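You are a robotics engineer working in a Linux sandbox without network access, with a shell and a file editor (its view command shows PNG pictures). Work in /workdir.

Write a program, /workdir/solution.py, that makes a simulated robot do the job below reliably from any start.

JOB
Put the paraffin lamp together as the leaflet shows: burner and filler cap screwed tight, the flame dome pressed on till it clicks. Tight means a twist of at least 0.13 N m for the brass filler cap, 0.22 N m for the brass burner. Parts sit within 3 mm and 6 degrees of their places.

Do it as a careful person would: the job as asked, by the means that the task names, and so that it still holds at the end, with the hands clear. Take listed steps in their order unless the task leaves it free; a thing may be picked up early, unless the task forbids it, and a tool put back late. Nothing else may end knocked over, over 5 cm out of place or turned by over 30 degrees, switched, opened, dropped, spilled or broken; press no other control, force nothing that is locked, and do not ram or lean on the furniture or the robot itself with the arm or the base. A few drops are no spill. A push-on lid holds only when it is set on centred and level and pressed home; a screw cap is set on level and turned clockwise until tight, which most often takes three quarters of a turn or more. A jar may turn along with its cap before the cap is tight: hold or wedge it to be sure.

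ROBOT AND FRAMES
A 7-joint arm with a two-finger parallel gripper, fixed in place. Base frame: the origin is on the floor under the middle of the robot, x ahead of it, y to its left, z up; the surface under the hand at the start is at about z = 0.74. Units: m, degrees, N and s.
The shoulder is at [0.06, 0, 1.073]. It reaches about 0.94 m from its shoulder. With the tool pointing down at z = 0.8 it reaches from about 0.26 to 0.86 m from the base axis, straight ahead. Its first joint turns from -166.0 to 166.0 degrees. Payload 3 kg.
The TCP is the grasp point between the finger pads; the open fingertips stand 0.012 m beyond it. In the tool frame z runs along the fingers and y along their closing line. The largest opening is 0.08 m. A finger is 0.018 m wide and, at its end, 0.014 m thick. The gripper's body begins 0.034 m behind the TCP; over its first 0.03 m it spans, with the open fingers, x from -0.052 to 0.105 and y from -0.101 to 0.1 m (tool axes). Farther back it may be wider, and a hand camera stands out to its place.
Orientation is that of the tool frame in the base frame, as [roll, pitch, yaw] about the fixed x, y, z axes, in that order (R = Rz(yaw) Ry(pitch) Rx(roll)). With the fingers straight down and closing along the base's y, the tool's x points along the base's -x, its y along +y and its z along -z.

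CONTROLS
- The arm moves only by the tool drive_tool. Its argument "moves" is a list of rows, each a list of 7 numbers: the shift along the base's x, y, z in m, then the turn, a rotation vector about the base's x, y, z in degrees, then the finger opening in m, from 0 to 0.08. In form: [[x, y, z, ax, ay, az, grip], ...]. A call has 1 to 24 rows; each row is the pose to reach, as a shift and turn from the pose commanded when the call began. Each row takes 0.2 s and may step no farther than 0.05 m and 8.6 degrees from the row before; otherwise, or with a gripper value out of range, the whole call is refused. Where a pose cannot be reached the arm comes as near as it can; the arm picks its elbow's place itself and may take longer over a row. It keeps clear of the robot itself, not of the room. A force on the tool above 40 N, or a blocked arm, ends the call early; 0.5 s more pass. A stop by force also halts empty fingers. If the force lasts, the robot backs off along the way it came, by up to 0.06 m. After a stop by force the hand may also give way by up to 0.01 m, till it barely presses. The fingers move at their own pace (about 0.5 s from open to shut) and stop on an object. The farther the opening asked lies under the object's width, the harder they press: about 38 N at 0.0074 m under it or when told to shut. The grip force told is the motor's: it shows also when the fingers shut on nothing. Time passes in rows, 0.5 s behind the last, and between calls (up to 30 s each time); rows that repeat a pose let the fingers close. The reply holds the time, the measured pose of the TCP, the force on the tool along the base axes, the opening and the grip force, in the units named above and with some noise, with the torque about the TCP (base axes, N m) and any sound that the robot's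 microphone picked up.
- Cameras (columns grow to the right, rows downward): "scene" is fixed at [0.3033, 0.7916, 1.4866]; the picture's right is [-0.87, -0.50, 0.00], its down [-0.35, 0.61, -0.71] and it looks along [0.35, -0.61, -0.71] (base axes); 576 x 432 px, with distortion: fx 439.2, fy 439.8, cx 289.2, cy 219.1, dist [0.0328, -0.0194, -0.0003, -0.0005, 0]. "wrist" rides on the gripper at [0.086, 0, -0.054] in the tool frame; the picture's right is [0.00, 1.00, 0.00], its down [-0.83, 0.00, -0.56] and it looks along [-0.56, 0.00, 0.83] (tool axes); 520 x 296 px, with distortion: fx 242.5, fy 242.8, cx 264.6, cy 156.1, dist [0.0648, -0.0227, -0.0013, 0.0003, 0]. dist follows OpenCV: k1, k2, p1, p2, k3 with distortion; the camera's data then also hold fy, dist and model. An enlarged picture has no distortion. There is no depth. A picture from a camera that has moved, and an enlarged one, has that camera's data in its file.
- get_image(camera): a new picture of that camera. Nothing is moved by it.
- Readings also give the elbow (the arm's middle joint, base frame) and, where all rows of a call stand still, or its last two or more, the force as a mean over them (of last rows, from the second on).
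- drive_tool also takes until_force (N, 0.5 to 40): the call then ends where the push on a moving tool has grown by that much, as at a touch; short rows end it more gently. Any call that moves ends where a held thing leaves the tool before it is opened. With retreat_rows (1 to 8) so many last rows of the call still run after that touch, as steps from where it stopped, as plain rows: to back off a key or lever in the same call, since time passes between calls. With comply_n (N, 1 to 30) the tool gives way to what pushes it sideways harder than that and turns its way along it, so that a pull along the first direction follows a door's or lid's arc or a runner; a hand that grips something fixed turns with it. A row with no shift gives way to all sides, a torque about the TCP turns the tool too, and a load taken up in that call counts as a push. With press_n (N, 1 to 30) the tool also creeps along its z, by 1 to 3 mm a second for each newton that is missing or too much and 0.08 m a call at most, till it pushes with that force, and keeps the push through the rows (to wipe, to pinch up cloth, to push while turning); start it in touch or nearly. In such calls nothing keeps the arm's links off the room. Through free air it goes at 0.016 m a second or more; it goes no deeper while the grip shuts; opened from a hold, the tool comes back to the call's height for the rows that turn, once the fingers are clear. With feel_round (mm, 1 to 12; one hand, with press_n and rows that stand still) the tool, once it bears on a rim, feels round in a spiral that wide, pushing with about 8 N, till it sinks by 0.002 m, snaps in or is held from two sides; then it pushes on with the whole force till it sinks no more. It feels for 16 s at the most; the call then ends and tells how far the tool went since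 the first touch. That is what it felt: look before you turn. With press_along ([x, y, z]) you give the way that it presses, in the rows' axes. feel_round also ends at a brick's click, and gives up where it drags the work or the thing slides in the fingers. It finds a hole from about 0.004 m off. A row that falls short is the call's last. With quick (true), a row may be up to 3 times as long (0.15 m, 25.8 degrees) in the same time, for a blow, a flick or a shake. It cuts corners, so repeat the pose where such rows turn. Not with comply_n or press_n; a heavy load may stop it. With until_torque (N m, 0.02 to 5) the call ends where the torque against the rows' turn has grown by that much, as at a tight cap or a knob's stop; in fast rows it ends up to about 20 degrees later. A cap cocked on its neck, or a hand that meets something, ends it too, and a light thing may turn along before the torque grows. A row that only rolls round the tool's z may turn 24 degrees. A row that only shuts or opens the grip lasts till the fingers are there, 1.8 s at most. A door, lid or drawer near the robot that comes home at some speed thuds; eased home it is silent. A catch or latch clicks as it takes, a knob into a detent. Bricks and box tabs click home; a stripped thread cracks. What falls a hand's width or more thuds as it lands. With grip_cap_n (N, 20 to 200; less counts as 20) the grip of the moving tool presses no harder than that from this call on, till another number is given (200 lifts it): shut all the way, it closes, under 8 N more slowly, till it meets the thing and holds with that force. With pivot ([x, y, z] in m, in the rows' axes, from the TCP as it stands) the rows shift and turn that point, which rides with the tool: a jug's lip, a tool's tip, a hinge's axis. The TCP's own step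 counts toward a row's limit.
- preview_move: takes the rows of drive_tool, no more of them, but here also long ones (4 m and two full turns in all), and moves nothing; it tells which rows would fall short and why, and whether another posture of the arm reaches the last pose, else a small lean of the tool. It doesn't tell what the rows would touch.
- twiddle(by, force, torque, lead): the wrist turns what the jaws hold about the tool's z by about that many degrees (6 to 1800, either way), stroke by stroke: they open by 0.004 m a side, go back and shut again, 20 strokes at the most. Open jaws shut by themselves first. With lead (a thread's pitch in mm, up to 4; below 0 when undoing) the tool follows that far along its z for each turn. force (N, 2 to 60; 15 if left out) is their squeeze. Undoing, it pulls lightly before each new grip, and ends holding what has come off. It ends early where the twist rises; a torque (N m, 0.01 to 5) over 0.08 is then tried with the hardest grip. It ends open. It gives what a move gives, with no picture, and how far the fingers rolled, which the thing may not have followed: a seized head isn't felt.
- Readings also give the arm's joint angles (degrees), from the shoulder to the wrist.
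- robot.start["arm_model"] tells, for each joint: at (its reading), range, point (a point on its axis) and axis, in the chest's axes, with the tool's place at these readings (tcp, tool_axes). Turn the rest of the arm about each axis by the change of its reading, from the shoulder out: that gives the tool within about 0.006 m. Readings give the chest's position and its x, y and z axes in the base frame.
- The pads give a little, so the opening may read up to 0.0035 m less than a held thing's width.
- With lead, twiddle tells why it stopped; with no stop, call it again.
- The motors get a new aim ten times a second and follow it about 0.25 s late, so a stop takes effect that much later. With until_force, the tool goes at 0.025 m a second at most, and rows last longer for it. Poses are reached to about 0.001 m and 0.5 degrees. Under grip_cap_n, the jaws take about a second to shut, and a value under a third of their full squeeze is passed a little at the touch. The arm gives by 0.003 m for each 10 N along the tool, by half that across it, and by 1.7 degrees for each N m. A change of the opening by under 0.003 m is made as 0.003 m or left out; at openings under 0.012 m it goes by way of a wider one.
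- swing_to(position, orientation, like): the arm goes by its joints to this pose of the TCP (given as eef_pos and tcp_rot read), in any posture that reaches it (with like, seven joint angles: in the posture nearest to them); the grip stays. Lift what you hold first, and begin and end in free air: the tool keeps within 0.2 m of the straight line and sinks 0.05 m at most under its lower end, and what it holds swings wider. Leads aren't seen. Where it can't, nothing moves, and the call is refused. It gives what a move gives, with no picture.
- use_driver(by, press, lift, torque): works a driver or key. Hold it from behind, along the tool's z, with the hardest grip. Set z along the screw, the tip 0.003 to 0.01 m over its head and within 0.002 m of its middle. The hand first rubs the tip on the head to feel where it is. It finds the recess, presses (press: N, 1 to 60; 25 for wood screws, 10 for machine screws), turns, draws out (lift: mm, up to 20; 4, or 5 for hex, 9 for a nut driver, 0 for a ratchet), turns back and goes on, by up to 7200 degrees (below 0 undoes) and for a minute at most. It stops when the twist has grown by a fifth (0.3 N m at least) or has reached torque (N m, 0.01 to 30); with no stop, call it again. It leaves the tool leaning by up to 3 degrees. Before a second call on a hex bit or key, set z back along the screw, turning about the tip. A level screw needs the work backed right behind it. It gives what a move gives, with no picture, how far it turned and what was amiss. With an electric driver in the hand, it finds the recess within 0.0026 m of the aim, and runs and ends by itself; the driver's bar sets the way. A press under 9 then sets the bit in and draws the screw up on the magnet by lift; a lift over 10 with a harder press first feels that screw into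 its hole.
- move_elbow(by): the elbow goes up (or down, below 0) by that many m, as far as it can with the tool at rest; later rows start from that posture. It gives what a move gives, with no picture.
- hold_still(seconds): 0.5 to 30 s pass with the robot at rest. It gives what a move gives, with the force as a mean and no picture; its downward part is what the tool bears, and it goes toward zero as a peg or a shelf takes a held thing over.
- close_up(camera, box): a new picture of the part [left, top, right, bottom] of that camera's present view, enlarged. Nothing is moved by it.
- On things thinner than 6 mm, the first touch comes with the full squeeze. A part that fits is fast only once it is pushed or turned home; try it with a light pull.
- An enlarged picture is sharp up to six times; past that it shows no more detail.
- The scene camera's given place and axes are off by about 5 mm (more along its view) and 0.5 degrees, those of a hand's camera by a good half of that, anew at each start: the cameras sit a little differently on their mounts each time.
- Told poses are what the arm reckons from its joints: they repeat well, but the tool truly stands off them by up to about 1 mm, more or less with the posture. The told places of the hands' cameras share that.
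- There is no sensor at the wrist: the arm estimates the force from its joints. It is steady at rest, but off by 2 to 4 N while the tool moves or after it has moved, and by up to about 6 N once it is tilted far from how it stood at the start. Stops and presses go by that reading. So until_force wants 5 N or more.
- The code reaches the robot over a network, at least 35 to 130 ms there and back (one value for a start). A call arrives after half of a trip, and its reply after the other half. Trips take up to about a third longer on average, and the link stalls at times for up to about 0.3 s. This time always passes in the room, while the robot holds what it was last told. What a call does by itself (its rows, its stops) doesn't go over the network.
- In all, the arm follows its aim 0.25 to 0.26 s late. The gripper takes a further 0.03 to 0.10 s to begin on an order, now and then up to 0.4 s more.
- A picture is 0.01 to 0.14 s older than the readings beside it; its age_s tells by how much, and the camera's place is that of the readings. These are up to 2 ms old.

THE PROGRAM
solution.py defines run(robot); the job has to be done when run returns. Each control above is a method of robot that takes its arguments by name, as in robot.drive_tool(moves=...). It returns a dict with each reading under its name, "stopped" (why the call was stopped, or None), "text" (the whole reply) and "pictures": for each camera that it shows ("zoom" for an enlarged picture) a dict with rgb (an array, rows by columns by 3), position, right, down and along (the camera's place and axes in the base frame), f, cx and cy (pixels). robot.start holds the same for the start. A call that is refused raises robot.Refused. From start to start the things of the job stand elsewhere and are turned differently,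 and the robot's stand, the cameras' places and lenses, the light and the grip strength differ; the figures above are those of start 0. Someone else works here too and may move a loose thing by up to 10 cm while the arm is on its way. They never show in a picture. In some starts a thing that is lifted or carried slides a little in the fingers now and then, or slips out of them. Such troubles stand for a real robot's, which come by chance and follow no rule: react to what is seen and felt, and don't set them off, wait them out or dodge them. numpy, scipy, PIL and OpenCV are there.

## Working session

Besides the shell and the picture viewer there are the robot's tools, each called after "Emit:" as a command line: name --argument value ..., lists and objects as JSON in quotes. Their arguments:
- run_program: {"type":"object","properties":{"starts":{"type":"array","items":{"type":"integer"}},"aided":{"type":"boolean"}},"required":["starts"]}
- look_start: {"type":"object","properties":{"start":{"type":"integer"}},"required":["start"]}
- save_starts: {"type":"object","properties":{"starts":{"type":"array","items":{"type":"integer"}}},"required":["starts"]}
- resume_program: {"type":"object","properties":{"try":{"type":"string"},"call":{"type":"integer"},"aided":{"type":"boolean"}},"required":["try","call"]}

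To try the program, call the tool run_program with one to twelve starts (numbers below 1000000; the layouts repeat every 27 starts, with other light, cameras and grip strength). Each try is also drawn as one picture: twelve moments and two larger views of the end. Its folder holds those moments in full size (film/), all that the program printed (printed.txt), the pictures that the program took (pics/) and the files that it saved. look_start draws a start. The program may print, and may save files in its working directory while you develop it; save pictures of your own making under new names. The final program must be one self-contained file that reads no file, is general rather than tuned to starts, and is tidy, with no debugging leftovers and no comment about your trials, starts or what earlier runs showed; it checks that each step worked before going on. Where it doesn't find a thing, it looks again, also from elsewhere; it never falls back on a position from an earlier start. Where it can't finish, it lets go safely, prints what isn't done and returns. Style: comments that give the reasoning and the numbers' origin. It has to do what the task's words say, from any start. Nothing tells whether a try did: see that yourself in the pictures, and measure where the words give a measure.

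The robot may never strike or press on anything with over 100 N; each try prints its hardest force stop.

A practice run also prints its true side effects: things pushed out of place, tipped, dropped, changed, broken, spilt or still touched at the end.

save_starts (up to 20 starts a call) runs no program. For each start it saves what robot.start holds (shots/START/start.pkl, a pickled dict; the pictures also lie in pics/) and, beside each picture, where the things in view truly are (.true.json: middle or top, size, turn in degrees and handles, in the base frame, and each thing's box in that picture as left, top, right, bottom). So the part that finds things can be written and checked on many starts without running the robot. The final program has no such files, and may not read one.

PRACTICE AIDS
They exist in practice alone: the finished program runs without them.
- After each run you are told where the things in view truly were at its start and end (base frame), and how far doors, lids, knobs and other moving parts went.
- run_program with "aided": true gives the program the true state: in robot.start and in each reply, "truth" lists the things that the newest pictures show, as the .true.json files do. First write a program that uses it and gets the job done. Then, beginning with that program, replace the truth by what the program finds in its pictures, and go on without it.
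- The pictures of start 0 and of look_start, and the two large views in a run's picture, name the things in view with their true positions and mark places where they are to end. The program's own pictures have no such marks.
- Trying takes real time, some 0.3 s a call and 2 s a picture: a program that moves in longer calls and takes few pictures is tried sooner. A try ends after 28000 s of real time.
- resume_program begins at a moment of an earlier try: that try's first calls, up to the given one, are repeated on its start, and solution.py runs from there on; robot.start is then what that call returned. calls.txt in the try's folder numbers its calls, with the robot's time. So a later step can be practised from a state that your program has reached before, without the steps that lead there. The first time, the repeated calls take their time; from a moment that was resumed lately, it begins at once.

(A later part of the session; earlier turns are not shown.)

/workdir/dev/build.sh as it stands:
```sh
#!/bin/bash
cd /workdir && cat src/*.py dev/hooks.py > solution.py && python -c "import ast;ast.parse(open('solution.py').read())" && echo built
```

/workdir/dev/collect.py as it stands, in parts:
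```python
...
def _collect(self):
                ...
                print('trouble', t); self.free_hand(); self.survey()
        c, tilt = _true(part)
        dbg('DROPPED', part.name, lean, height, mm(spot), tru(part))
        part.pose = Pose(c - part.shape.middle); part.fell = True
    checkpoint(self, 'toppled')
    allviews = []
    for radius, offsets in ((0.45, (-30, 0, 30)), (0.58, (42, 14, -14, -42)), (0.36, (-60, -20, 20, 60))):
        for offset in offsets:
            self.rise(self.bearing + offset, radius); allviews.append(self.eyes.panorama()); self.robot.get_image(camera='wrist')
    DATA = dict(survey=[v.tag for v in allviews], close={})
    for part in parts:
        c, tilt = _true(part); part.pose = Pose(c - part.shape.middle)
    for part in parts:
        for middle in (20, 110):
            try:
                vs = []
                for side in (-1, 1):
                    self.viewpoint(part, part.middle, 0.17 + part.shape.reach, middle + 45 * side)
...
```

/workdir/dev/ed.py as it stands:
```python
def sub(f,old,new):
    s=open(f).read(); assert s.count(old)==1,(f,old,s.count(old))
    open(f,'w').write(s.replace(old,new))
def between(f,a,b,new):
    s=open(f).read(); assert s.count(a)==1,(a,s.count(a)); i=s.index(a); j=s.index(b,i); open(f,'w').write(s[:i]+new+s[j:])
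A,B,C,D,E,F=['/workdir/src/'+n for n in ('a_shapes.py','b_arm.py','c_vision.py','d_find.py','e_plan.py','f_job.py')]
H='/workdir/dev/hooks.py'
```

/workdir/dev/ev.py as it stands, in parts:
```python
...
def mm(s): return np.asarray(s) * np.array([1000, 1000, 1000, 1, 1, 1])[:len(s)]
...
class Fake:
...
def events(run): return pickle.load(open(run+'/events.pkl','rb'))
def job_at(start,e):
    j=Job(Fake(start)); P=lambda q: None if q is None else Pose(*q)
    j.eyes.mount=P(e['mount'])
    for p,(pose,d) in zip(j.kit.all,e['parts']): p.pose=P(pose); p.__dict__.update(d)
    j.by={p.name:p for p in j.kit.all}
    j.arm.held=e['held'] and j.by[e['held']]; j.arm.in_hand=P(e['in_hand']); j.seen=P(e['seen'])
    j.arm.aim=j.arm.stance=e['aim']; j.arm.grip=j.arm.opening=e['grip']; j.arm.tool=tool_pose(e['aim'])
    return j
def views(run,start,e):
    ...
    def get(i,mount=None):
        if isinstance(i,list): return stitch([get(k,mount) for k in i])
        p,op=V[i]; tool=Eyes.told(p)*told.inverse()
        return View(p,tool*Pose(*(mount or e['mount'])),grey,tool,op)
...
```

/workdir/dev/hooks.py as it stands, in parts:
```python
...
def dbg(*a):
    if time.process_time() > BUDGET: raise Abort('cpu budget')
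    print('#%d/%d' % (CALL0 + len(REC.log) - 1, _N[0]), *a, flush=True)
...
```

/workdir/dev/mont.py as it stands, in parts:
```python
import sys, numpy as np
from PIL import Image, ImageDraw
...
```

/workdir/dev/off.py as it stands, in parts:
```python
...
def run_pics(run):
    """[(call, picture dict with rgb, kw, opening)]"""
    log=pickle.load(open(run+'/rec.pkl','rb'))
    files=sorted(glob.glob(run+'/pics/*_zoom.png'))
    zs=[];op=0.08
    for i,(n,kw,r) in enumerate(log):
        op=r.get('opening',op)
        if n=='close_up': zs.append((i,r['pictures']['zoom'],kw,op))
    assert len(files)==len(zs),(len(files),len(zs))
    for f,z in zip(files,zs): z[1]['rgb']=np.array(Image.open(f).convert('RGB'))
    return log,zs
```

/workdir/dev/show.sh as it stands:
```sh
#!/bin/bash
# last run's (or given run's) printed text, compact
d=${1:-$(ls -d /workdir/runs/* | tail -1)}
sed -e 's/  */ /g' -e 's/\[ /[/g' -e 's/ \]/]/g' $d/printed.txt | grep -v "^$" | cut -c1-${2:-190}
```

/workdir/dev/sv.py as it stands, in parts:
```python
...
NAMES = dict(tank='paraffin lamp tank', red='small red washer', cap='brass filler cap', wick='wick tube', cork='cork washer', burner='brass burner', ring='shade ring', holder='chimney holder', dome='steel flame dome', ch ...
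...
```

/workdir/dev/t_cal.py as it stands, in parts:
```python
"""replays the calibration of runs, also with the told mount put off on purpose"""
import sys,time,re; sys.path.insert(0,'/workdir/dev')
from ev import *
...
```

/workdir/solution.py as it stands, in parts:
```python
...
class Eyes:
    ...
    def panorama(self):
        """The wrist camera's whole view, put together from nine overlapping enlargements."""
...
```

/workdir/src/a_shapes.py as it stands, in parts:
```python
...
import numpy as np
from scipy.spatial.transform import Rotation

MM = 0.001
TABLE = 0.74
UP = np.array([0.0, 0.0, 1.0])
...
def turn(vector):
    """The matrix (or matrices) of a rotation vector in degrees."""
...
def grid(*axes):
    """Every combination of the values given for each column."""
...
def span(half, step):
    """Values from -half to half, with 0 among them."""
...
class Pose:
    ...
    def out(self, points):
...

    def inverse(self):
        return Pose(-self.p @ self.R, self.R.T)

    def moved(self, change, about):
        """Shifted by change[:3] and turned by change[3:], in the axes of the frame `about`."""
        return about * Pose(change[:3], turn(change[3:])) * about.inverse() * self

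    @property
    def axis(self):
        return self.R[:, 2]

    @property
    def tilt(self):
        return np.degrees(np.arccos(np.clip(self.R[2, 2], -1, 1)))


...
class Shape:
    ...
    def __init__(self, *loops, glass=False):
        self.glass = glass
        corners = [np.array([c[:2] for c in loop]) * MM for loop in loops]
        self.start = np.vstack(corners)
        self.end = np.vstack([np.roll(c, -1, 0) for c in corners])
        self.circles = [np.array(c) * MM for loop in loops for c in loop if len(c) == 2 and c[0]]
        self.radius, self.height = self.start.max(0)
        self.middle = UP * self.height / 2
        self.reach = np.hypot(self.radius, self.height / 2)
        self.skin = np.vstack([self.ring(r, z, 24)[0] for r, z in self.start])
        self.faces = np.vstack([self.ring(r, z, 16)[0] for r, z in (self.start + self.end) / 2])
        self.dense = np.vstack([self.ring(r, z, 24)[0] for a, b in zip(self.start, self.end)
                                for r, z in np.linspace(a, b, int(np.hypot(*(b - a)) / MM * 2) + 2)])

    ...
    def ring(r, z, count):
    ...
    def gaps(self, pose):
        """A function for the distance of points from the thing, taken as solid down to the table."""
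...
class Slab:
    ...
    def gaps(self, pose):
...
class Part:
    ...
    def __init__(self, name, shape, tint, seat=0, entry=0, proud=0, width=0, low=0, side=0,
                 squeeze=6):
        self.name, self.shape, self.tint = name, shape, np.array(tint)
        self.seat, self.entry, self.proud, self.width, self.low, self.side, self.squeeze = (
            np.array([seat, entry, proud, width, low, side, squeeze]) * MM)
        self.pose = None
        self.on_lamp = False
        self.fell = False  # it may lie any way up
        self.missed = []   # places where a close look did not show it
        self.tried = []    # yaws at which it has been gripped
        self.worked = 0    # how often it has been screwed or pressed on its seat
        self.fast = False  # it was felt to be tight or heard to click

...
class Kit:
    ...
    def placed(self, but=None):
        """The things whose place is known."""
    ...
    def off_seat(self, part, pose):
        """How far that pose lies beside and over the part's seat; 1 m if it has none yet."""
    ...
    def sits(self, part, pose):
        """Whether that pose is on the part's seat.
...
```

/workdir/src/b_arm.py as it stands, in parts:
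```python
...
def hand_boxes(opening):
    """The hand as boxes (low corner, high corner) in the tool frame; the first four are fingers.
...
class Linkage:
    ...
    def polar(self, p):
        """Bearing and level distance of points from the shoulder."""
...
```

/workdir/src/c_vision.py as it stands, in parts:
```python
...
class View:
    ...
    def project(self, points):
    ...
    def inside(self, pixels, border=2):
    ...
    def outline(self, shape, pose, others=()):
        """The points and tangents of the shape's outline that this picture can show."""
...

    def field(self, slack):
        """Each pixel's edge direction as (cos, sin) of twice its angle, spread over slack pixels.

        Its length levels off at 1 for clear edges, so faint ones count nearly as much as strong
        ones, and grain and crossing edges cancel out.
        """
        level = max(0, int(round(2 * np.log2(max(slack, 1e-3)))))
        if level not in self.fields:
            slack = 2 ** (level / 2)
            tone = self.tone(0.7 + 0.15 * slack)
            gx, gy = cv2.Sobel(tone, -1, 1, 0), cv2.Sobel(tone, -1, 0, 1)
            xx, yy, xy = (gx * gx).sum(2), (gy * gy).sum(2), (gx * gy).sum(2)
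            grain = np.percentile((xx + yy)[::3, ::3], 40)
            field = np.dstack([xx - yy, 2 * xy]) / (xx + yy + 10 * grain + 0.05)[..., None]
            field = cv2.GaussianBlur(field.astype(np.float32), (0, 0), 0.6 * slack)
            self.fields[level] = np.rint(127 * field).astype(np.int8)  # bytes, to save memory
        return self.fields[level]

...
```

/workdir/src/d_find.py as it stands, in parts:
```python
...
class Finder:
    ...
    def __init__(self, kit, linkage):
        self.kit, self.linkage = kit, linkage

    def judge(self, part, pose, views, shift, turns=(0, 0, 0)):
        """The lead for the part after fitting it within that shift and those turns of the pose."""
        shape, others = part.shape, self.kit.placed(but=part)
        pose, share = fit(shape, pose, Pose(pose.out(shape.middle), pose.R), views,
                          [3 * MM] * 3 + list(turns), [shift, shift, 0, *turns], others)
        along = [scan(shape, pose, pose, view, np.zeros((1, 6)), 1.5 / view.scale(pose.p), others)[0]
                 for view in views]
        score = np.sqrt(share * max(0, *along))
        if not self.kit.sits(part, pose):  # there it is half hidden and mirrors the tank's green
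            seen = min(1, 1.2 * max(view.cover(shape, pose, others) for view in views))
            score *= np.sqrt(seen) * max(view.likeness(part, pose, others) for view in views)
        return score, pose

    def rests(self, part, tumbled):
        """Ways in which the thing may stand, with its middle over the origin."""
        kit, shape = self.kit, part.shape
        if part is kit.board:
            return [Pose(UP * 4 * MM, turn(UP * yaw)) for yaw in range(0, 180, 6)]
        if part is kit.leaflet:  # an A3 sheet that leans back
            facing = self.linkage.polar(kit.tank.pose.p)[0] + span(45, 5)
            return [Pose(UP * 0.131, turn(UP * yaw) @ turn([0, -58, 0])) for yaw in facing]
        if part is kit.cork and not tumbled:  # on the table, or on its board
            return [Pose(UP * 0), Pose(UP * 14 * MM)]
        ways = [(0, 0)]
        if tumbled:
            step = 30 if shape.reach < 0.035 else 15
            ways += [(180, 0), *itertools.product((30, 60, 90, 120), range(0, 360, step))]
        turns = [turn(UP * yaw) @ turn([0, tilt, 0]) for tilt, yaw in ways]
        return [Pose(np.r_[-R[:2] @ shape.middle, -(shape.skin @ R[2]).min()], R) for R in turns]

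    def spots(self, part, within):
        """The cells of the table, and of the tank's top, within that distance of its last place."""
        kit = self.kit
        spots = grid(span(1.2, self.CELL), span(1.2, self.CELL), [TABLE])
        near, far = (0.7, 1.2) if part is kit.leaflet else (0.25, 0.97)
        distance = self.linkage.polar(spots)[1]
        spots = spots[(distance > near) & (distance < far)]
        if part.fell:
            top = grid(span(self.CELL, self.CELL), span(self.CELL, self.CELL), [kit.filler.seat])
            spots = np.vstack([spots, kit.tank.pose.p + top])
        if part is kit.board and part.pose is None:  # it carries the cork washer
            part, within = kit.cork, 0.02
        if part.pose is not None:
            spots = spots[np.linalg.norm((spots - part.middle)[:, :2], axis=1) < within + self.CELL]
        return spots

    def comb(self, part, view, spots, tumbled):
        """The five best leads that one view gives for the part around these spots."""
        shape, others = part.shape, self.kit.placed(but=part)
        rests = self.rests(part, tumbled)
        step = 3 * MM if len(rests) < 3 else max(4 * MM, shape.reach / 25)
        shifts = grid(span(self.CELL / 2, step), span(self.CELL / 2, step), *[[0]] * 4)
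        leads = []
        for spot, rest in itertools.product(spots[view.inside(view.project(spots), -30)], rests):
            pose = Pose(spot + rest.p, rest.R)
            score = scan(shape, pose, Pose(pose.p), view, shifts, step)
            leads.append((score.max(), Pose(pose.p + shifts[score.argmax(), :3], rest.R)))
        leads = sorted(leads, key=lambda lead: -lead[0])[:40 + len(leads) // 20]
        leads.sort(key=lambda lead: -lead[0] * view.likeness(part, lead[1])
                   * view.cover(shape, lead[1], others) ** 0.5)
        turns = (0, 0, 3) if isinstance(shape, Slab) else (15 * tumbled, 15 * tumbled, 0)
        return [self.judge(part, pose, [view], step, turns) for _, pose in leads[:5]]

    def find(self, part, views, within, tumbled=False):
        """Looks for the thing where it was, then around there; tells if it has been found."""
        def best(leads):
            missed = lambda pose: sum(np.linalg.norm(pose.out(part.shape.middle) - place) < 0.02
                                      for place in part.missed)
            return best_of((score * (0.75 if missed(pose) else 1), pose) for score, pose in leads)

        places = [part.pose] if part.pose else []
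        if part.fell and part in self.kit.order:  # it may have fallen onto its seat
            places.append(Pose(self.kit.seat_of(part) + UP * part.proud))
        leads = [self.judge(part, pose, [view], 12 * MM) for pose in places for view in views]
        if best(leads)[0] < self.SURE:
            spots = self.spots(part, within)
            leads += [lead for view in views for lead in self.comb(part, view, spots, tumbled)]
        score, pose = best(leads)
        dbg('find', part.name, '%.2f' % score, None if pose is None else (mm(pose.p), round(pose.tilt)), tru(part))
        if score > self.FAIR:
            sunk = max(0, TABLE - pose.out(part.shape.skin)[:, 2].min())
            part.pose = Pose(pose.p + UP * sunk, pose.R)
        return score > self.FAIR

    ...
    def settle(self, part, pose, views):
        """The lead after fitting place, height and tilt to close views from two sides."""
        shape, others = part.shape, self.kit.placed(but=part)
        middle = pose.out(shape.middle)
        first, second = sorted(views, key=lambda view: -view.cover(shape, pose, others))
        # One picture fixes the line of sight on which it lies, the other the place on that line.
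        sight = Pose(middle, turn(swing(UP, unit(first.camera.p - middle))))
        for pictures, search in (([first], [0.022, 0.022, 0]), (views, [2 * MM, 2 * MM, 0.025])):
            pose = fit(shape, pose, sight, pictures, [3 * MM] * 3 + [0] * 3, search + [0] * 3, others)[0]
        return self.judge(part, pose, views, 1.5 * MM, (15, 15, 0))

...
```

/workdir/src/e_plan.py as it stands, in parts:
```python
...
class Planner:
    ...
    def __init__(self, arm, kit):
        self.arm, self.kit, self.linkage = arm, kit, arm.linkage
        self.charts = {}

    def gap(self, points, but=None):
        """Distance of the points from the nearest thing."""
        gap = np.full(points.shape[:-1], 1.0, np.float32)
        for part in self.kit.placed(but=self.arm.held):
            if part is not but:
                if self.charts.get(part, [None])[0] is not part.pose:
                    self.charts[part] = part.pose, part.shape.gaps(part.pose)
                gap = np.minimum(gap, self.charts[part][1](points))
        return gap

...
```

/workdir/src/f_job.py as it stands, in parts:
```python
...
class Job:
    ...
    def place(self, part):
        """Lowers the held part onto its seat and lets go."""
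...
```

```bash
cd /workdir; python - <<'EOF'
import sys; sys.path.insert(0,'/workdir/dev')
from ed import *
sub('/workdir/dev/off.py',"files=sorted(glob.glob(run+'/pics/*_zoom.png'))","files=sorted(glob.glob(run+'/pics/*_zoom.png'),key=lambda f:int(os.path.basename(f).split('_')[0]))")
sub('/workdir/dev/off.py',"z[1]['rgb']=np.array(Image.open(f).convert('RGB'))","z[1]['file']=f")
sub('/workdir/dev/ev.py',"p,op=V[i]; tool","p,op=V[i]; p=dict(p,rgb=np.array(Image.open(p['file']).convert('RGB'))); tool")
sub('/workdir/dev/collect.py',"DATA = dict(survey=[v.tag for v in allviews], close={})","DATA = dict(survey=[v.tag for v in allviews], close={}, before=[v.tag for v in views[:3]])")
sub('/workdir/dev/collect.py',"allviews.append(self.eyes.panorama());","allviews.append(self.eyes.panorama()); allviews[-1].smooth = allviews[-1].rgb = None;")
EOF
python dev/t_cal.py runs/031_start13 | head -2; dev/build.sh; cat dev/collect.py >> solution.py; rm -rf runs/030_*
```

```text
031_start13 21 0.91 [ 2.2 -2.   1.4] tank [-0.  -0.4 -1.6] neck [-0.1 -0.4 -1.5] 6.3s
031_start13 21 0.91 [ 2.2 -2.   1.4] tank [-0.  -0.4 -1.6] neck [-0.1 -0.4 -1.6] 6.4s
built
Traceback (most recent call last):
  File "/workdir/dev/t_cal.py", line 25, in <module>
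    print(run[5:],len(V),'%.2f'%sh,mm(j.eyes.mount.p-j.eyes.told_mount.p),'tank',mm(kit.tank.pose.p-[T[0],T[1],TABLE]),'neck',mm(kit.neck.pose.p-[T[0],T[1],.82]),'%.1fs'%(time.time()-t),flush=True)
    ~~~~~^^^^^^^^^^^^^^^^^^^^^^^^^^^^^^^^^^^^^^^^^^^^^^^^^^^^^^^^^^^^^^^^^^^^^^^^^^^^^^^^^^^^^^^^^^^^^^^^^^^^^^^^^^^^^^^^^^^^^^^^^^^^^^^^^^^^^^^^^^^^^^^^^^^^^^^^^^^^^^^^^^^^^^^^^^^^^^^^^^^^^^^^^^^^
BrokenPipeError: [Errno 32] Broken pipe
Exception ignored on flushing sys.stdout:
BrokenPipeError: [Errno 32] Broken pipe
```

Emit:
run_program --starts '[15,17,19]' --aided true

```text
start 15: the program ran to its end; ended at 448 s after 458 calls; force stops 0; side effects: none; picture: runs/032_start15/film.png
truly, at the start (base frame, m): paraffin lamp tank middle [0.728, 0.184, 0.787], turned 131.0 degrees; small red washer middle [0.658, -0.077, 0.742], turned -68.0 degrees; wick tube middle [0.651, 0.492, 0.777], turned 109.0 degrees; cork washer middle [0.446, -0.066, 0.756], turned -90.0 degrees; shade ring middle [0.874, -0.244, 0.747], turned 51.0 degrees; chimney holder middle [0.477, 0.199, 0.748], turned -57.0 degrees; glass chimney middle [0.506, 0.312, 0.81], turned -109.0 degrees; lamp shade middle [0.401, -0.285, 0.789], turned -61.0 degrees; brass filler cap middle [0.742, -0.047, 0.748], turned 85.0 degrees; brass burner middle [0.417, 0.306, 0.757], turned 105.0 degrees; steel flame dome middle [0.713, 0.404, 0.751], turned -94.0 degrees; washer board middle [0.446, -0.091, 0.747], turned -90.0 degrees; wick block middle [0.58, 0.2, 0.763], turned -90.0 degrees
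truly, at the end (base frame, m): paraffin lamp tank middle [0.728, 0.184, 0.787], turned 131.0 degrees; small red washer middle [0.658, -0.077, 0.742], turned -68.0 degrees; wick tube middle [0.441, 0.532, 0.751], turned 93.0 degrees; cork washer middle [0.446, -0.066, 0.756], turned -90.0 degrees; shade ring middle [0.874, -0.244, 0.747], turned 51.0 degrees; chimney holder middle [0.456, 0.127, 0.748], turned -159.0 degrees; glass chimney middle [0.649, 0.339, 0.765], turned 41.0 degrees; lamp shade middle [0.401, -0.285, 0.789], turned -61.0 degrees; brass filler cap middle [0.605, 0.023, 0.748], turned 16.0 degrees; brass burner middle [0.346, 0.3, 0.76], turned -110.0 degrees; steel flame dome middle [0.493, 0.46, 0.751], turned -166.0 degrees; wick block middle [0.58, 0.2, 0.763], turned -90.0 degrees

start 17: the program ran to its end; ended at 439 s after 445 calls; force stops 0; side effects: none; picture: runs/032_start17/film.png
truly, at the start (base frame, m): paraffin lamp tank middle [0.758, 0.026, 0.787], turned -20.0 degrees; small red washer middle [0.41, -0.205, 0.742], turned 8.0 degrees; wick tube middle [0.543, 0.512, 0.777], turned 74.0 degrees; cork washer middle [0.504, -0.099, 0.756], turned -117.0 degrees; shade ring middle [0.697, -0.201, 0.747], turned -76.0 degrees; chimney holder middle [0.699, 0.184, 0.748], turned 113.0 degrees; glass chimney middle [0.584, 0.116, 0.81], turned -31.0 degrees; lamp shade middle [0.615, -0.392, 0.789], turned -11.0 degrees; brass filler cap middle [0.556, -0.021, 0.748], turned -38.0 degrees; brass burner middle [0.534, 0.326, 0.757], turned 8.0 degrees; steel flame dome middle [0.745, 0.347, 0.751], turned -145.0 degrees; wick block middle [0.58, 0.2, 0.763], turned -90.0 degrees; washer board middle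 [0.492, -0.122, 0.747], turned -117.0 degrees
truly, at the end (base frame, m):

start 19: the program ran to its end; ended at 451 s after 452 calls; force stops 0; side effects: none; picture: runs/032_start19/film.png
truly, at the start (base frame, m): paraffin lamp tank middle [0.745, 0.074, 0.787], turned 34.0 degrees; small red washer middle [0.57, 0.157, 0.742], turned -35.0 degrees; wick tube middle [0.722, 0.279, 0.777], turned 161.0 degrees; cork washer middle [0.516, -0.093, 0.756], turned -64.0 degrees; shade ring middle [0.711, -0.116, 0.747], turned -91.0 degrees; chimney holder middle [0.45, 0.42, 0.748], turned 150.0 degrees; glass chimney middle [0.476, 0.253, 0.81], turned -137.0 degrees; lamp shade middle [0.635, -0.292, 0.789], turned -160.0 degrees; brass filler cap middle [0.458, 0.01, 0.748], turned 85.0 degrees; brass burner middle [0.652, 0.483, 0.757], turned -74.0 degrees; steel flame dome middle [0.793, 0.365, 0.751], turned 41.0 degrees; washer board middle [0.527, -0.115, 0.747], turned -64.0 degrees
truly, at the end (base frame, m):
```

```bash
cd /workdir; for r in runs/032*; do echo $r; dev/show.sh $r 170 | grep -E "DROPPED|trouble|real|calibr|Trace|Error|SLID"; done
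```

```text
runs/032_start15
#69/0 calibrated 0.91 [-0.8 -0. -2.2] [-4.3 2.3 3.3] [727.4 183.6 738.7] [727.5 183.7 818.6] [692.5 223.6 818.6] T[728,184] y131 t0 z740
#93/8 SLID
#98/8 DROPPED filler cap 75 0.06411740182694672 [577.7 48.8 740.] T[605,23] y16 t180 z740
#124/16 DROPPED wick tube 75 0.03060609409643708 [523.5 469.8 740.] T[441,532] y93 t82 z733
#151/24 DROPPED burner 65 0.04074989545447364 [355. 299. 740.] T[346,300] y-110 t119 z726
#180/32 DROPPED chimney holder 85 0.06263292603767259 [468.6 97.2 740.] T[456,127] y-159 t0 z740
#207/40 DROPPED flame dome 85 0.0347615979232862 [539.7 453.3 740.] T[493,460] y-166 t180 z740
#233/58 DROPPED glass chimney 35 0 [611.1 363.2 740.] T[649,339] y41 t95 z721
real 473 s, cpu 87 s {'drive_tool': (117, 219), 'close_up': (298, 112), 'move_elbow': (8, 6), 'drive_tool/until_force': (12, 13), 'hold_still': (6, 8), 'get_image': (17, 
real peak MB 342
runs/032_start17
#72/0 calibrated 0.95 [-0.2 -1.8 2.7] [-0.7 0.6 -3.5] [757.5 26.4 738.6] [757.5 26.5 818.8] [807.4 8.8 818.8] T[758,26] y-20 t0 z740
#97/8 DROPPED filler cap 55 0.049064565352541355 [423. 211.1 740.] T[416,248] y-85 t0 z740
#123/16 DROPPED wick tube 65 0.04949801729689689 [641.8 311.6 740.] T[644,305] y16 t82 z730
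#149/24 DROPPED burner 55 0.06597550583577319 [550.9 308.8 740.] T[551,308] y12 t90 z738
#176/32 DROPPED chimney holder 85 0.05552574453623388 [693.8 183.8 740.] T[694,179] y1 t85 z790
#201/40 DROPPED flame dome 75 0.05826612763817482 [459. 131. 740.] T[745,347] y-145 t0 z740
#227/48 DROPPED glass chimney 35 0 [470.5 88.6 740.] T[584,116] y-31 t0 z740
real 457 s, cpu 81 s {'drive_tool': (113, 206), 'close_up': (291, 114), 'drive_tool/until_force': (12, 11), 'hold_still': (6, 8), 'get_image': (17, 8), 'move_elbow': (6, 
real peak MB 311
runs/032_start19
#74/0 calibrated 0.90 [-1.4 -3.2 2.7] [-2.7 0.6 -2.7] [744.9 72.7 739.1] [744.9 72.8 819.4] [788.6 102.7 819.4] T[745,74] y34 t0 z740
#99/8 DROPPED filler cap 55 0.06324798313237215 [475.8 58.9 740.] T[456,119] y15 t180 z740
#127/16 DROPPED wick tube 65 0.031587163525820486 [577.3 376.7 740.] T[582,376] y-107 t82 z731
#156/24 DROPPED burner 75 0.06096688831634831 [578.6 36.8 740.] T[583,52] y63 t75 z805
#181/32 DROPPED chimney holder 85 0.032109781869211054 [512.7 329.7 740.] T[450,420] y150 t0 z740
#208/40 DROPPED flame dome 75 0.045696952549736734 [679.9 226.4 740.] T[793,365] y41 t0 z740
#233/48 DROPPED glass chimney 35 0 [415.6 259. 740.] T[476,253] y-137 t0 z740
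real 466 s, cpu 80 s {'drive_tool': (115, 214), 'close_up': (297, 118), 'drive_tool/until_force': (12, 12), 'hold_still': (6, 8), 'get_image': (17, 8), 'move_elbow': (5, 
real peak MB 331
```

View /workdir/runs/032_start17/film.png

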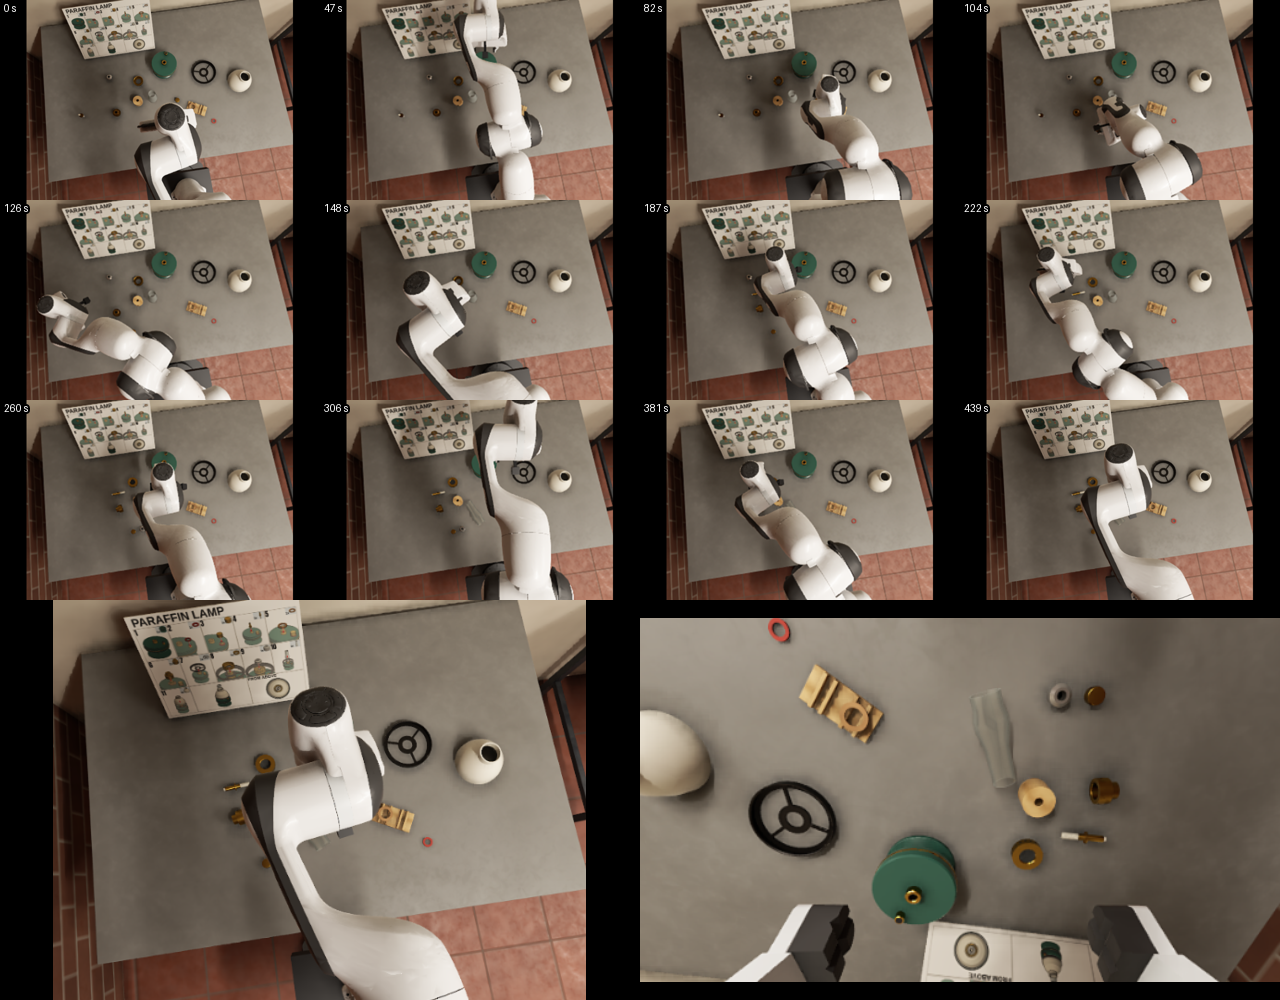

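```bash
cd /workdir; cp -r src /tmp/src_before_search; cat > /tmp/p.py <<'EOF'
import sys; sys.path.insert(0,'/workdir/dev')
from ed import *
# resting tilts from the hull
sub(A,'''        self.skin = np.vstack([self.ring(r, z, 24)[0] for r, z in self.start])
''','''        # It can lie on the longer sides of its profile's hull; these are the tilts.
        hull = ConvexHull(np.vstack([self.start, self.start * [-1, 1]]))
        self.lies = [np.degrees(np.arccos(-nz)) for (nr, nz, _), ends in zip(hull.equations, hull.simplices)
                     if nr > 0.1 and np.linalg.norm(np.subtract(*hull.points[ends])) > 10 * MM]
        self.skin = np.vstack([self.ring(r, z, 24)[0] for r, z in self.start])
''')
sub(A,'from scipy.spatial.transform','from scipy.spatial import ConvexHull\nfrom scipy.spatial.transform')
sub(A,'''        self.pose = None
        self.on_lamp = False
''','''        self.pose = self.charted = None
        self.on_lamp = False
''')
sub(A,'''    @property
    def marks(self):''','''    def gap(self, points):
        """The distance of the points from it."""
        if self.charted is not self.pose:
            self.charted, self.chart = self.pose, self.shape.gaps(self.pose)
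        return self.chart(points)

    @property
    def marks(self):''')
sub(E,'''        self.charts = {}
''','')
sub(E,'''                if self.charts.get(part, [None])[0] is not part.pose:
                    self.charts[part] = part.pose, part.shape.gaps(part.pose)
                gap = np.minimum(gap, self.charts[part][1](points))
''','''                gap = np.minimum(gap, part.gap(points))
''')
sub(C,'''    def field(self, slack):''','''    def clutter(self, points, others):
        """Around each point: the amount of edges beside the other things, and of free view."""
        skins = [other.skin for other in others]
        skins += [self.tool.out(grid(*box.T)) for box in hand_boxes(self.opening)[:4]]
        free = np.ones(self.rgb.shape[:2], np.float32)
        for skin in skins:
            hull = cv2.convexHull(np.clip(self.project(skin), -9999, 9999).astype(np.int32))
            cv2.fillConvexPoly(free, hull, 0)
            cv2.polylines(free, [hull], True, 0, 14)
        edges = (self.field(2).astype(np.float32) ** 2).sum(2) / 127 ** 2
        layers = cv2.GaussianBlur(np.dstack([edges * free, free]), (0, 0), 6)
        pixels = self.project(points)
        u, v = np.clip(pixels, 0, self.size - 1).astype(int).T
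        return layers[v, u].T * self.inside(pixels)

    def field(self, slack):''')
sub(D,'''        self.kit, self.linkage = kit, linkage
''','''        self.kit, self.linkage = kit, linkage
        self.table = self.points(0.01, 0.25, 0.97)
        self.usual = 0  # the clutter on the table before anything was touched

    def points(self, spacing, near, far):
        """Points on the table within these distances of the shoulder."""
        points = grid(span(far + 0.1, spacing), span(far + 0.1, spacing), [TABLE])
        distance = self.linkage.polar(points)[1]
        return points[(distance > near) & (distance < far)]

    def clutter(self, views, but=None):
        """For each point of the table: how rich it is in edges that no known thing explains."""
        others = self.kit.placed(but)
        edges, free = sum(view.clutter(self.table + 0.01 * UP, others) for view in views)
        return edges / (free + 0.5)
''')
between(D,'''        ways = [(0, 0)]
''','''        turns = [turn(UP * yaw)''','''        ways = [(0, 0)]
        if tumbled:  # upside down, on its side, or leaning on something
            yaws = range(0, 360, 30 if shape.reach < 0.025 else 15)
            ways += [(180, 0), *itertools.product(shape.lies, yaws), *itertools.product([30], yaws[::2])]
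''')
between(D,'    def spots(self, part, within):','    def comb(','''    def spots(self, part, within):
        """The cells of the table within that distance of the thing's last place."""
        kit = self.kit
        spots = self.points(self.CELL, *((0.7, 1.2) if part is kit.leaflet else (0.25, 0.97)))
        if part is kit.board and part.pose is None:  # it carries the cork washer
            part, within = kit.cork, 0.02
        if part.pose is not None:
            spots = spots[np.linalg.norm((spots - part.middle)[:, :2], axis=1) < within + self.CELL]
        return spots

    def suspects(self, part, views):
        """The cells where a fallen part may lie: where new edges show, and on the tank's top."""
        new = np.maximum(0, self.clutter(views, but=part) - 1.5 * self.usual - 0.01)
        spots = self.spots(part, 2.0)
        distance = np.linalg.norm(spots[:, None] - self.table[new > 0], axis=2)
        amount = np.exp(-(distance / (part.shape.reach + 0.02)) ** 2) @ new[new > 0]
        top = grid([-0.03, 0.03], [-0.03, 0.03], [self.kit.filler.seat])
        dbg('suspects', [(mm(spots[k, :2]), round(amount[k], 1)) for k in np.argsort(-amount)[:4]])
        return np.vstack([spots[np.argsort(-amount)[:12]], self.kit.tank.pose.p + top])

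''')
sub(D,'''        if best(leads)[0] < self.SURE:
            spots = self.spots(part, within)
            leads += [lead for view in views for lead in self.comb(part, view, spots, tumbled)]
''','''        if best(leads)[0] < self.SURE and not tumbled:
            spots = self.spots(part, within)
            leads += [lead for view in views for lead in self.comb(part, view, spots, False)]
        elif best(leads)[0] < self.SURE:
            # Among so many poses, a lead only counts if the other views bear it out.
            spots = self.suspects(part, views)
            found = [lead for view in views for lead in self.comb(part, view, spots, True)]
            found.sort(key=lambda lead: -lead[0])
            leads += [self.judge(part, pose, views, 3 * MM, (8, 8, 0)) for _, pose in found[:6]]
''')
sub(D,'''        if not self.kit.sits(part, pose):  # there''','''        middle = pose.out(shape.middle)
        if part in self.kit.order and self.kit.off_seat(part, pose)[0] > 0.012:
            score *= all(other.gap(middle) > 0 for other in others)  # it cannot be inside another
        if not self.kit.sits(part, pose):  # there''')
EOF
python /tmp/p.py
cat > dev/t_fall.py <<'EOF'
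"""survey-level search for the toppled parts of the collecting runs"""
import sys,time; sys.path.insert(0,'/workdir/dev')
from ev import *
from sv import NAMES
for run in sys.argv[1:]:
    start,E=events(run); e=[x for x in E if x['kind']=='data'][0]; get=views(run,start,e)
    e0=[x for x in E if x['kind']=='study'][0]; j0=job_at(start,e0)
    usual=j0.finder.clutter([get(k) for k in e['data']['before']])
    j=job_at(start,e); kit=j.kit; j.finder.usual=usual; V=[get(k) for k in e['data']['survey'][:3]]
    fell=[p for p in kit.all if p.fell]
    for p in fell: p.pose=None
    new=j.finder.clutter(V)-1.5*usual
    im=np.zeros((220,220)); t=j.finder.table; im[(110-t[:,0]*100).round().astype(int),(110-t[:,1]*100).round().astype(int)]=new
    cv2.imwrite('/tmp/new_%s.png'%run[-2:],cv2.resize(np.clip(im[:120]*1500+30,0,255).astype(np.uint8),None,fx=3,fy=3,interpolation=0))
    for p in fell:
        t0=time.time(); ok=j.finder.find(p,V,0.2,True); T=e['truth'][{'filler cap':'brass filler cap','burner':'brass burner','flame dome':'steel flame dome'}.get(p.name,p.name)]
        print('   ',run[-2:],p.name,ok,ok and mm(p.middle),'true',T['centre'],T['tilt'],'%.1fs'%(time.time()-t0),flush=True)
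    im=V[1].rgb.copy()
    for p in fell:
        if p.pose:
            for u in V[1].project(V[1].outline(p.shape,p.pose)[0]): cv2.circle(im,(int(u[0]),int(u[1])),0,(0,255,255),-1)
    cv2.imwrite('/tmp/pan_%s.png'%run[-2:],im[...,::-1])
    pickle.dump([(p.pose and (p.pose.p,p.pose.R)) for p in kit.all],open(run+'/found.pkl','wb'))
EOF
python dev/t_fall.py runs/032_start15 runs/032_start17 runs/032_start19 2>&1 | sed 's/array//g;s/np.float64//g' | cut -c1-170
```

```text
Traceback (most recent call last):
  File "/workdir/dev/t_fall.py", line 16, in <module>
    t0=time.time(); ok=j.finder.find(p,V,0.2,True); T=e['truth'][{'filler cap':'brass filler cap','burner':'brass burner','flame dome':'steel flame dome'}.get(p.name,p.na
                       ~~~~~~~~~~~~~^^^^^^^^^^^^^^
  File "SRC", line 1014, in find
  File "SRC", line 325, in seat_of
AttributeError: 'NoneType' object has no attribute 'p'
```

```bash
cd /workdir; python - <<'EOF'
import sys; sys.path.insert(0,'/workdir/dev')
from ed import *
sub(D,"if part.fell and part in self.kit.order:  # it may","if part.fell and self.kit.base[part].on_lamp:  # it may")
EOF
python dev/t_fall.py runs/032_start15 runs/032_start17 runs/032_start19 2>&1 | sed 's/array//g;s/np.float64//g;s/  */ /g' | cut -c1-150; python dev/mont.py /tmp/m.png 3 1 /tmp/new_15.png /tmp/new_17.png /tmp/new_19.png
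```

```text
suspects [(([480., 120.]), (15.2)), (([660., 360.]), (14.5)), (([420., 120.]), (13.5)), (([660., 300.]), (12.1))]
find glass chimney 0.77 (([598.8, 386.9, 770.5]), 95) 
 15 glass chimney True [649. 338.5 765. ] true [0.649, 0.339, 0.765] 95 13.8s
suspects [(([480., 120.]), (10.7)), (([420., 120.]), (7.9)), (([420., 540.]), (6.6)), (([360., 300.]), (6.0))]
find chimney holder 0.81 (([455.7, 127. , 737.7]), 1) 
 15 chimney holder True [455.6 127. 748.3] true [0.456, 0.127, 0.748] 0 9.7s
suspects [(([420., 540.]), (6.4)), (([360., 300.]), (5.9)), (([480., 480.]), (5.2)), (([480., 540.]), (5.0))]
find burner 0.61 (([357.7, 290.3, 766.5]), 120) 
 15 burner True [346.1 299.5 759.9] true [0.346, 0.3, 0.76] 119 12.9s
suspects [(([420., 540.]), (5.6)), (([480., 480.]), (3.9)), (([480., 540.]), (3.8)), (([600., 0.]), (3.7))]
find flame dome 0.48 (([453.2, 125.6, 745. ]), 9) 
 15 flame dome True [452.1 124.4 755.9] true [0.493, 0.46, 0.751] 180 6.5s
suspects [(([420., 540.]), (7.5)), (([480., 480.]), (6.9)), (([480., 540.]), (6.7)), (([600., 0.]), (4.9))]
find wick tube 0.58 (([410.7, 554.3, 743.9]), 84) 
 15 wick tube True [440.5 532.1 750.5] true [0.441, 0.532, 0.751] 82 13.4s
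suspects [(([600., 0.]), (3.3)), (([480., 480.]), (2.4)), (([600., 60.]), (2.2)), (([480., 120.]), (1.4))]
find filler cap 0.77 (([604.4, 21.4, 739.9]), 6) 
 15 filler cap True [604.6 22.3 749.3] true [0.605, 0.023, 0.748] 180 3.4s
suspects [(([600., 300.]), (26.7)), (([660., 300.]), (26.2)), (([660., 240.]), (25.8)), (([600., 240.]), (23.2))]
find glass chimney 0.51 (([798.6, -49.5, 865.8]), 97) 
 17 glass chimney True [812.5 18.6 857.1] true [0.584, 0.116, 0.81] 0 13.1s
suspects [(([660., 300.]), (12.2)), (([600., 300.]), (11.8)), (([660., 240.]), (11.0)), (([420., 240.]), (10.5))]
find chimney holder 0.84 (([694.7, 217.4, 753.8]), 179) 
 17 chimney holder True [694.7 217.4 748.3] true [0.694, 0.179, 0.83] 85 8.3s
suspects [(([600., 300.]), (10.9)), (([660., 300.]), (10.9)), (([420., 240.]), (10.2)), (([480., 120.]), (8.9))]
find burner 0.75 (([553.3, 292. , 759.2]), 89) 
 17 burner True [549.7 308.6 761.2] true [0.551, 0.308, 0.761] 90 12.2s
suspects [(([660., 300.]), (8.8)), (([420., 240.]), (8.7)), (([480., 120.]), (6.9)), (([540., 120.]), (6.5))]
find flame dome 0.82 (([422. , 196.9, 738.7]), 1) 
 17 flame dome True [422.1 196.7 751.3] true [0.745, 0.347, 0.751] 0 5.4s
suspects [(([660., 300.]), (13.5)), (([480., 120.]), (11.4)), (([600., 300.]), (10.9)), (([540., 120.]), (10.1))]
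find wick tube 0.66 (([644. , 268. , 748.2]), 86) 
 17 wick tube True [640.7 305.1 751.1] true [0.644, 0.305, 0.751] 82 14.1s
suspects [(([420., 240.]), (6.4)), (([480., 120.]), (5.6)), (([540., 120.]), (5.5)), (([480., 60.]), (2.3))]
find filler cap 0.83 (([414.6, 247. , 740.8]), 2) 
 17 filler cap True [414.5 247.3 748.8] true [0.416, 0.248, 0.748] 0 3.6s
suspects [(([540., 360.]), (29.9)), (([480., 360.]), (26.4)), (([600., 360.]), (23.6)), (([540., 420.]), (22.6))]
find glass chimney 0.72 (([392. , 240.3, 765.1]), 86) 
 19 glass chimney True [437.6 293.1 770.3] true [0.476, 0.253, 0.81] 0 12.3s
suspects [(([540., 360.]), (14.7)), (([600., 0.]), (13.4)), (([600., 360.]), (11.1)), (([540., 0.]), (9.9))]
find chimney holder 0.55 (([499.9, 361.2, 755.7]), 178) 
 19 chimney holder True [500.1 361.1 748.9] true [0.45, 0.42, 0.748] 0 8.2s
suspects [(([600., 0.]), (12.9)), (([600., 360.]), (10.3)), (([540., 0.]), (9.4)), (([540., 360.]), (8.8))]
find burner 0.86 (([567.8, -0.1, 773. ]), 179) 
 19 burner True [567.6 -0.1 757.2] true [0.583, 0.052, 0.83] 75 13.4s
suspects [(([600., 360.]), (8.7)), (([540., 360.]), (6.9)), (([480., 120.]), (5.6)), (([600., 0.]), (5.3))]
find flame dome 0.69 (([677.3, 267.3, 762.2]), 178) 
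 19 flame dome True [677.6 267.4 751.3] true [0.793, 0.365, 0.751] 0 5.5s
suspects [(([600., 360.]), (12.4)), (([540., 360.]), (11.5)), (([540., 420.]), (8.3)), (([600., 420.]), (8.1))]
find wick tube 0.58 (([617.4, 365.1, 745.8]), 84) 
 19 wick tube True [581.5 374.6 750.5] true [0.582, 0.376, 0.751] 82 13.8s
suspects [(([480., 120.]), (5.0)), (([600., 0.]), (4.7)), (([540., 360.]), (3.3)), (([420., 120.]), (2.7))]
find filler cap 0.66 (([455.3, 117.2, 740.8]), 5) 
 19 filler cap True [455. 117.8 749. ] true [0.456, 0.119, 0.748] 180 3.4s
```

```bash
cd /workdir; python - <<'EOF'
import cv2,numpy as np
a=np.hstack([cv2.imread('/tmp/new_%d.png'%k)[30:300,130:560] for k in (15,17,19)])
p=cv2.imread('/tmp/pan_15.png'); print(p.shape,a.shape)
p=cv2.resize(p,(a.shape[1],int(p.shape[0]*a.shape[1]/p.shape[1])))
cv2.imwrite('/tmp/m.png',np.vstack([a,p[:600]]))
EOF
```

```text
(735, 1297, 3) (270, 1290, 3)
```

View /tmp/m.png

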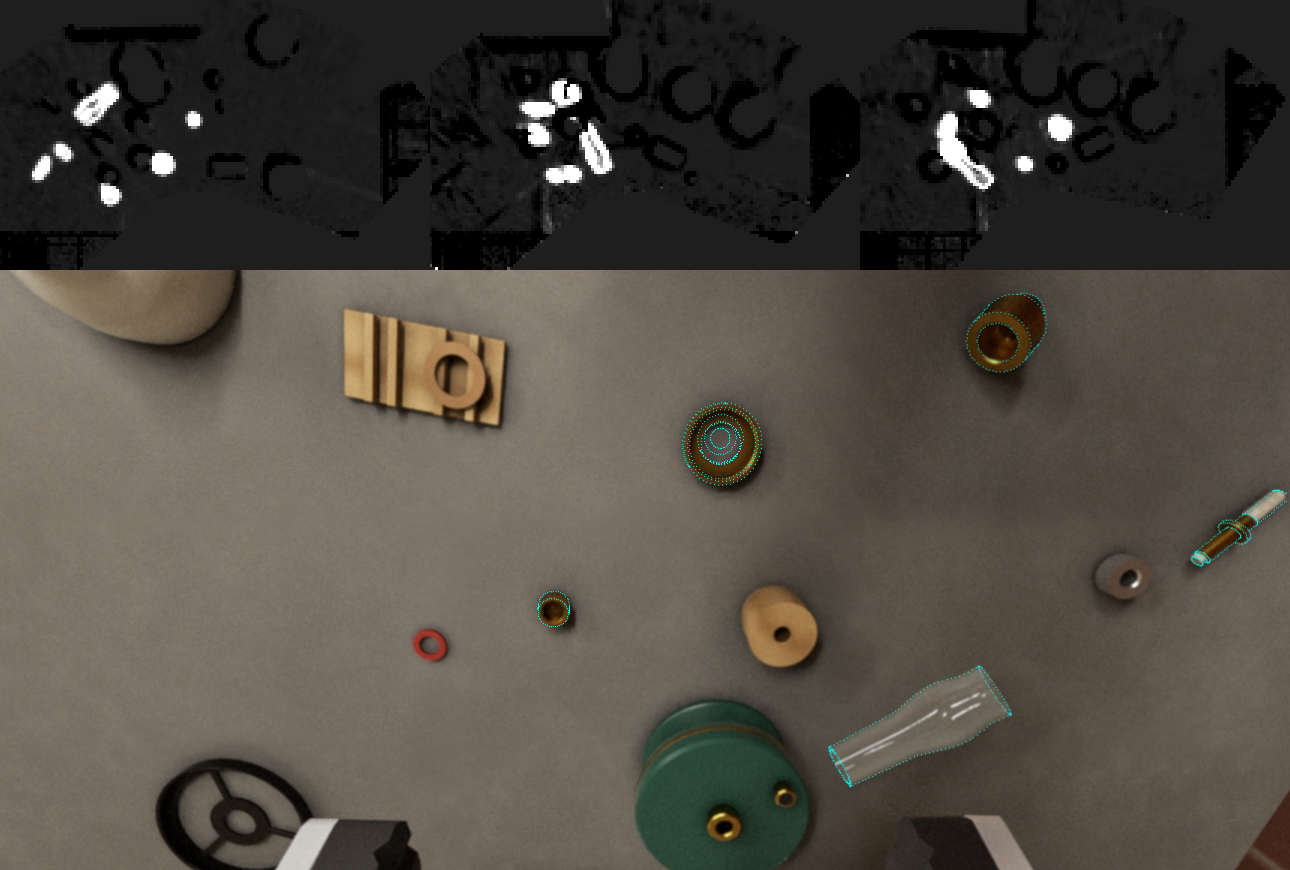

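```bash
cd /workdir; cat > /tmp/t.py <<'EOF'
import sys,time; sys.path.insert(0,'/workdir/dev')
from ev import *
ims=[]
for run,name in (('15','flame dome'),('15','filler cap'),('19','filler cap'),('15','burner'),('17','burner'),('15','wick tube')):
    run='runs/032_start'+run; start,E=events(run); e=[x for x in E if x['kind']=='data'][0]; get=views(run,start,e)
    row=[]
    for pair in e['data']['close'][name]:
        for k in pair:
            im=get(k).rgb; h,w=im.shape[:2]; c=im[:,w//2-h//2:w//2+h//2]; row.append(cv2.resize(c,(250,250),interpolation=cv2.INTER_AREA))
    ims.append(np.hstack(row))
im=np.vstack(ims); im=np.hstack([im[:750],im[750:]]) 
cv2.imwrite('/tmp/m.png',(np.sqrt(im[...,::-1]/255.)*255).astype(np.uint8)); print(im.shape)
EOF
python /tmp/t.py
```

```text
(750, 2000, 3)
```

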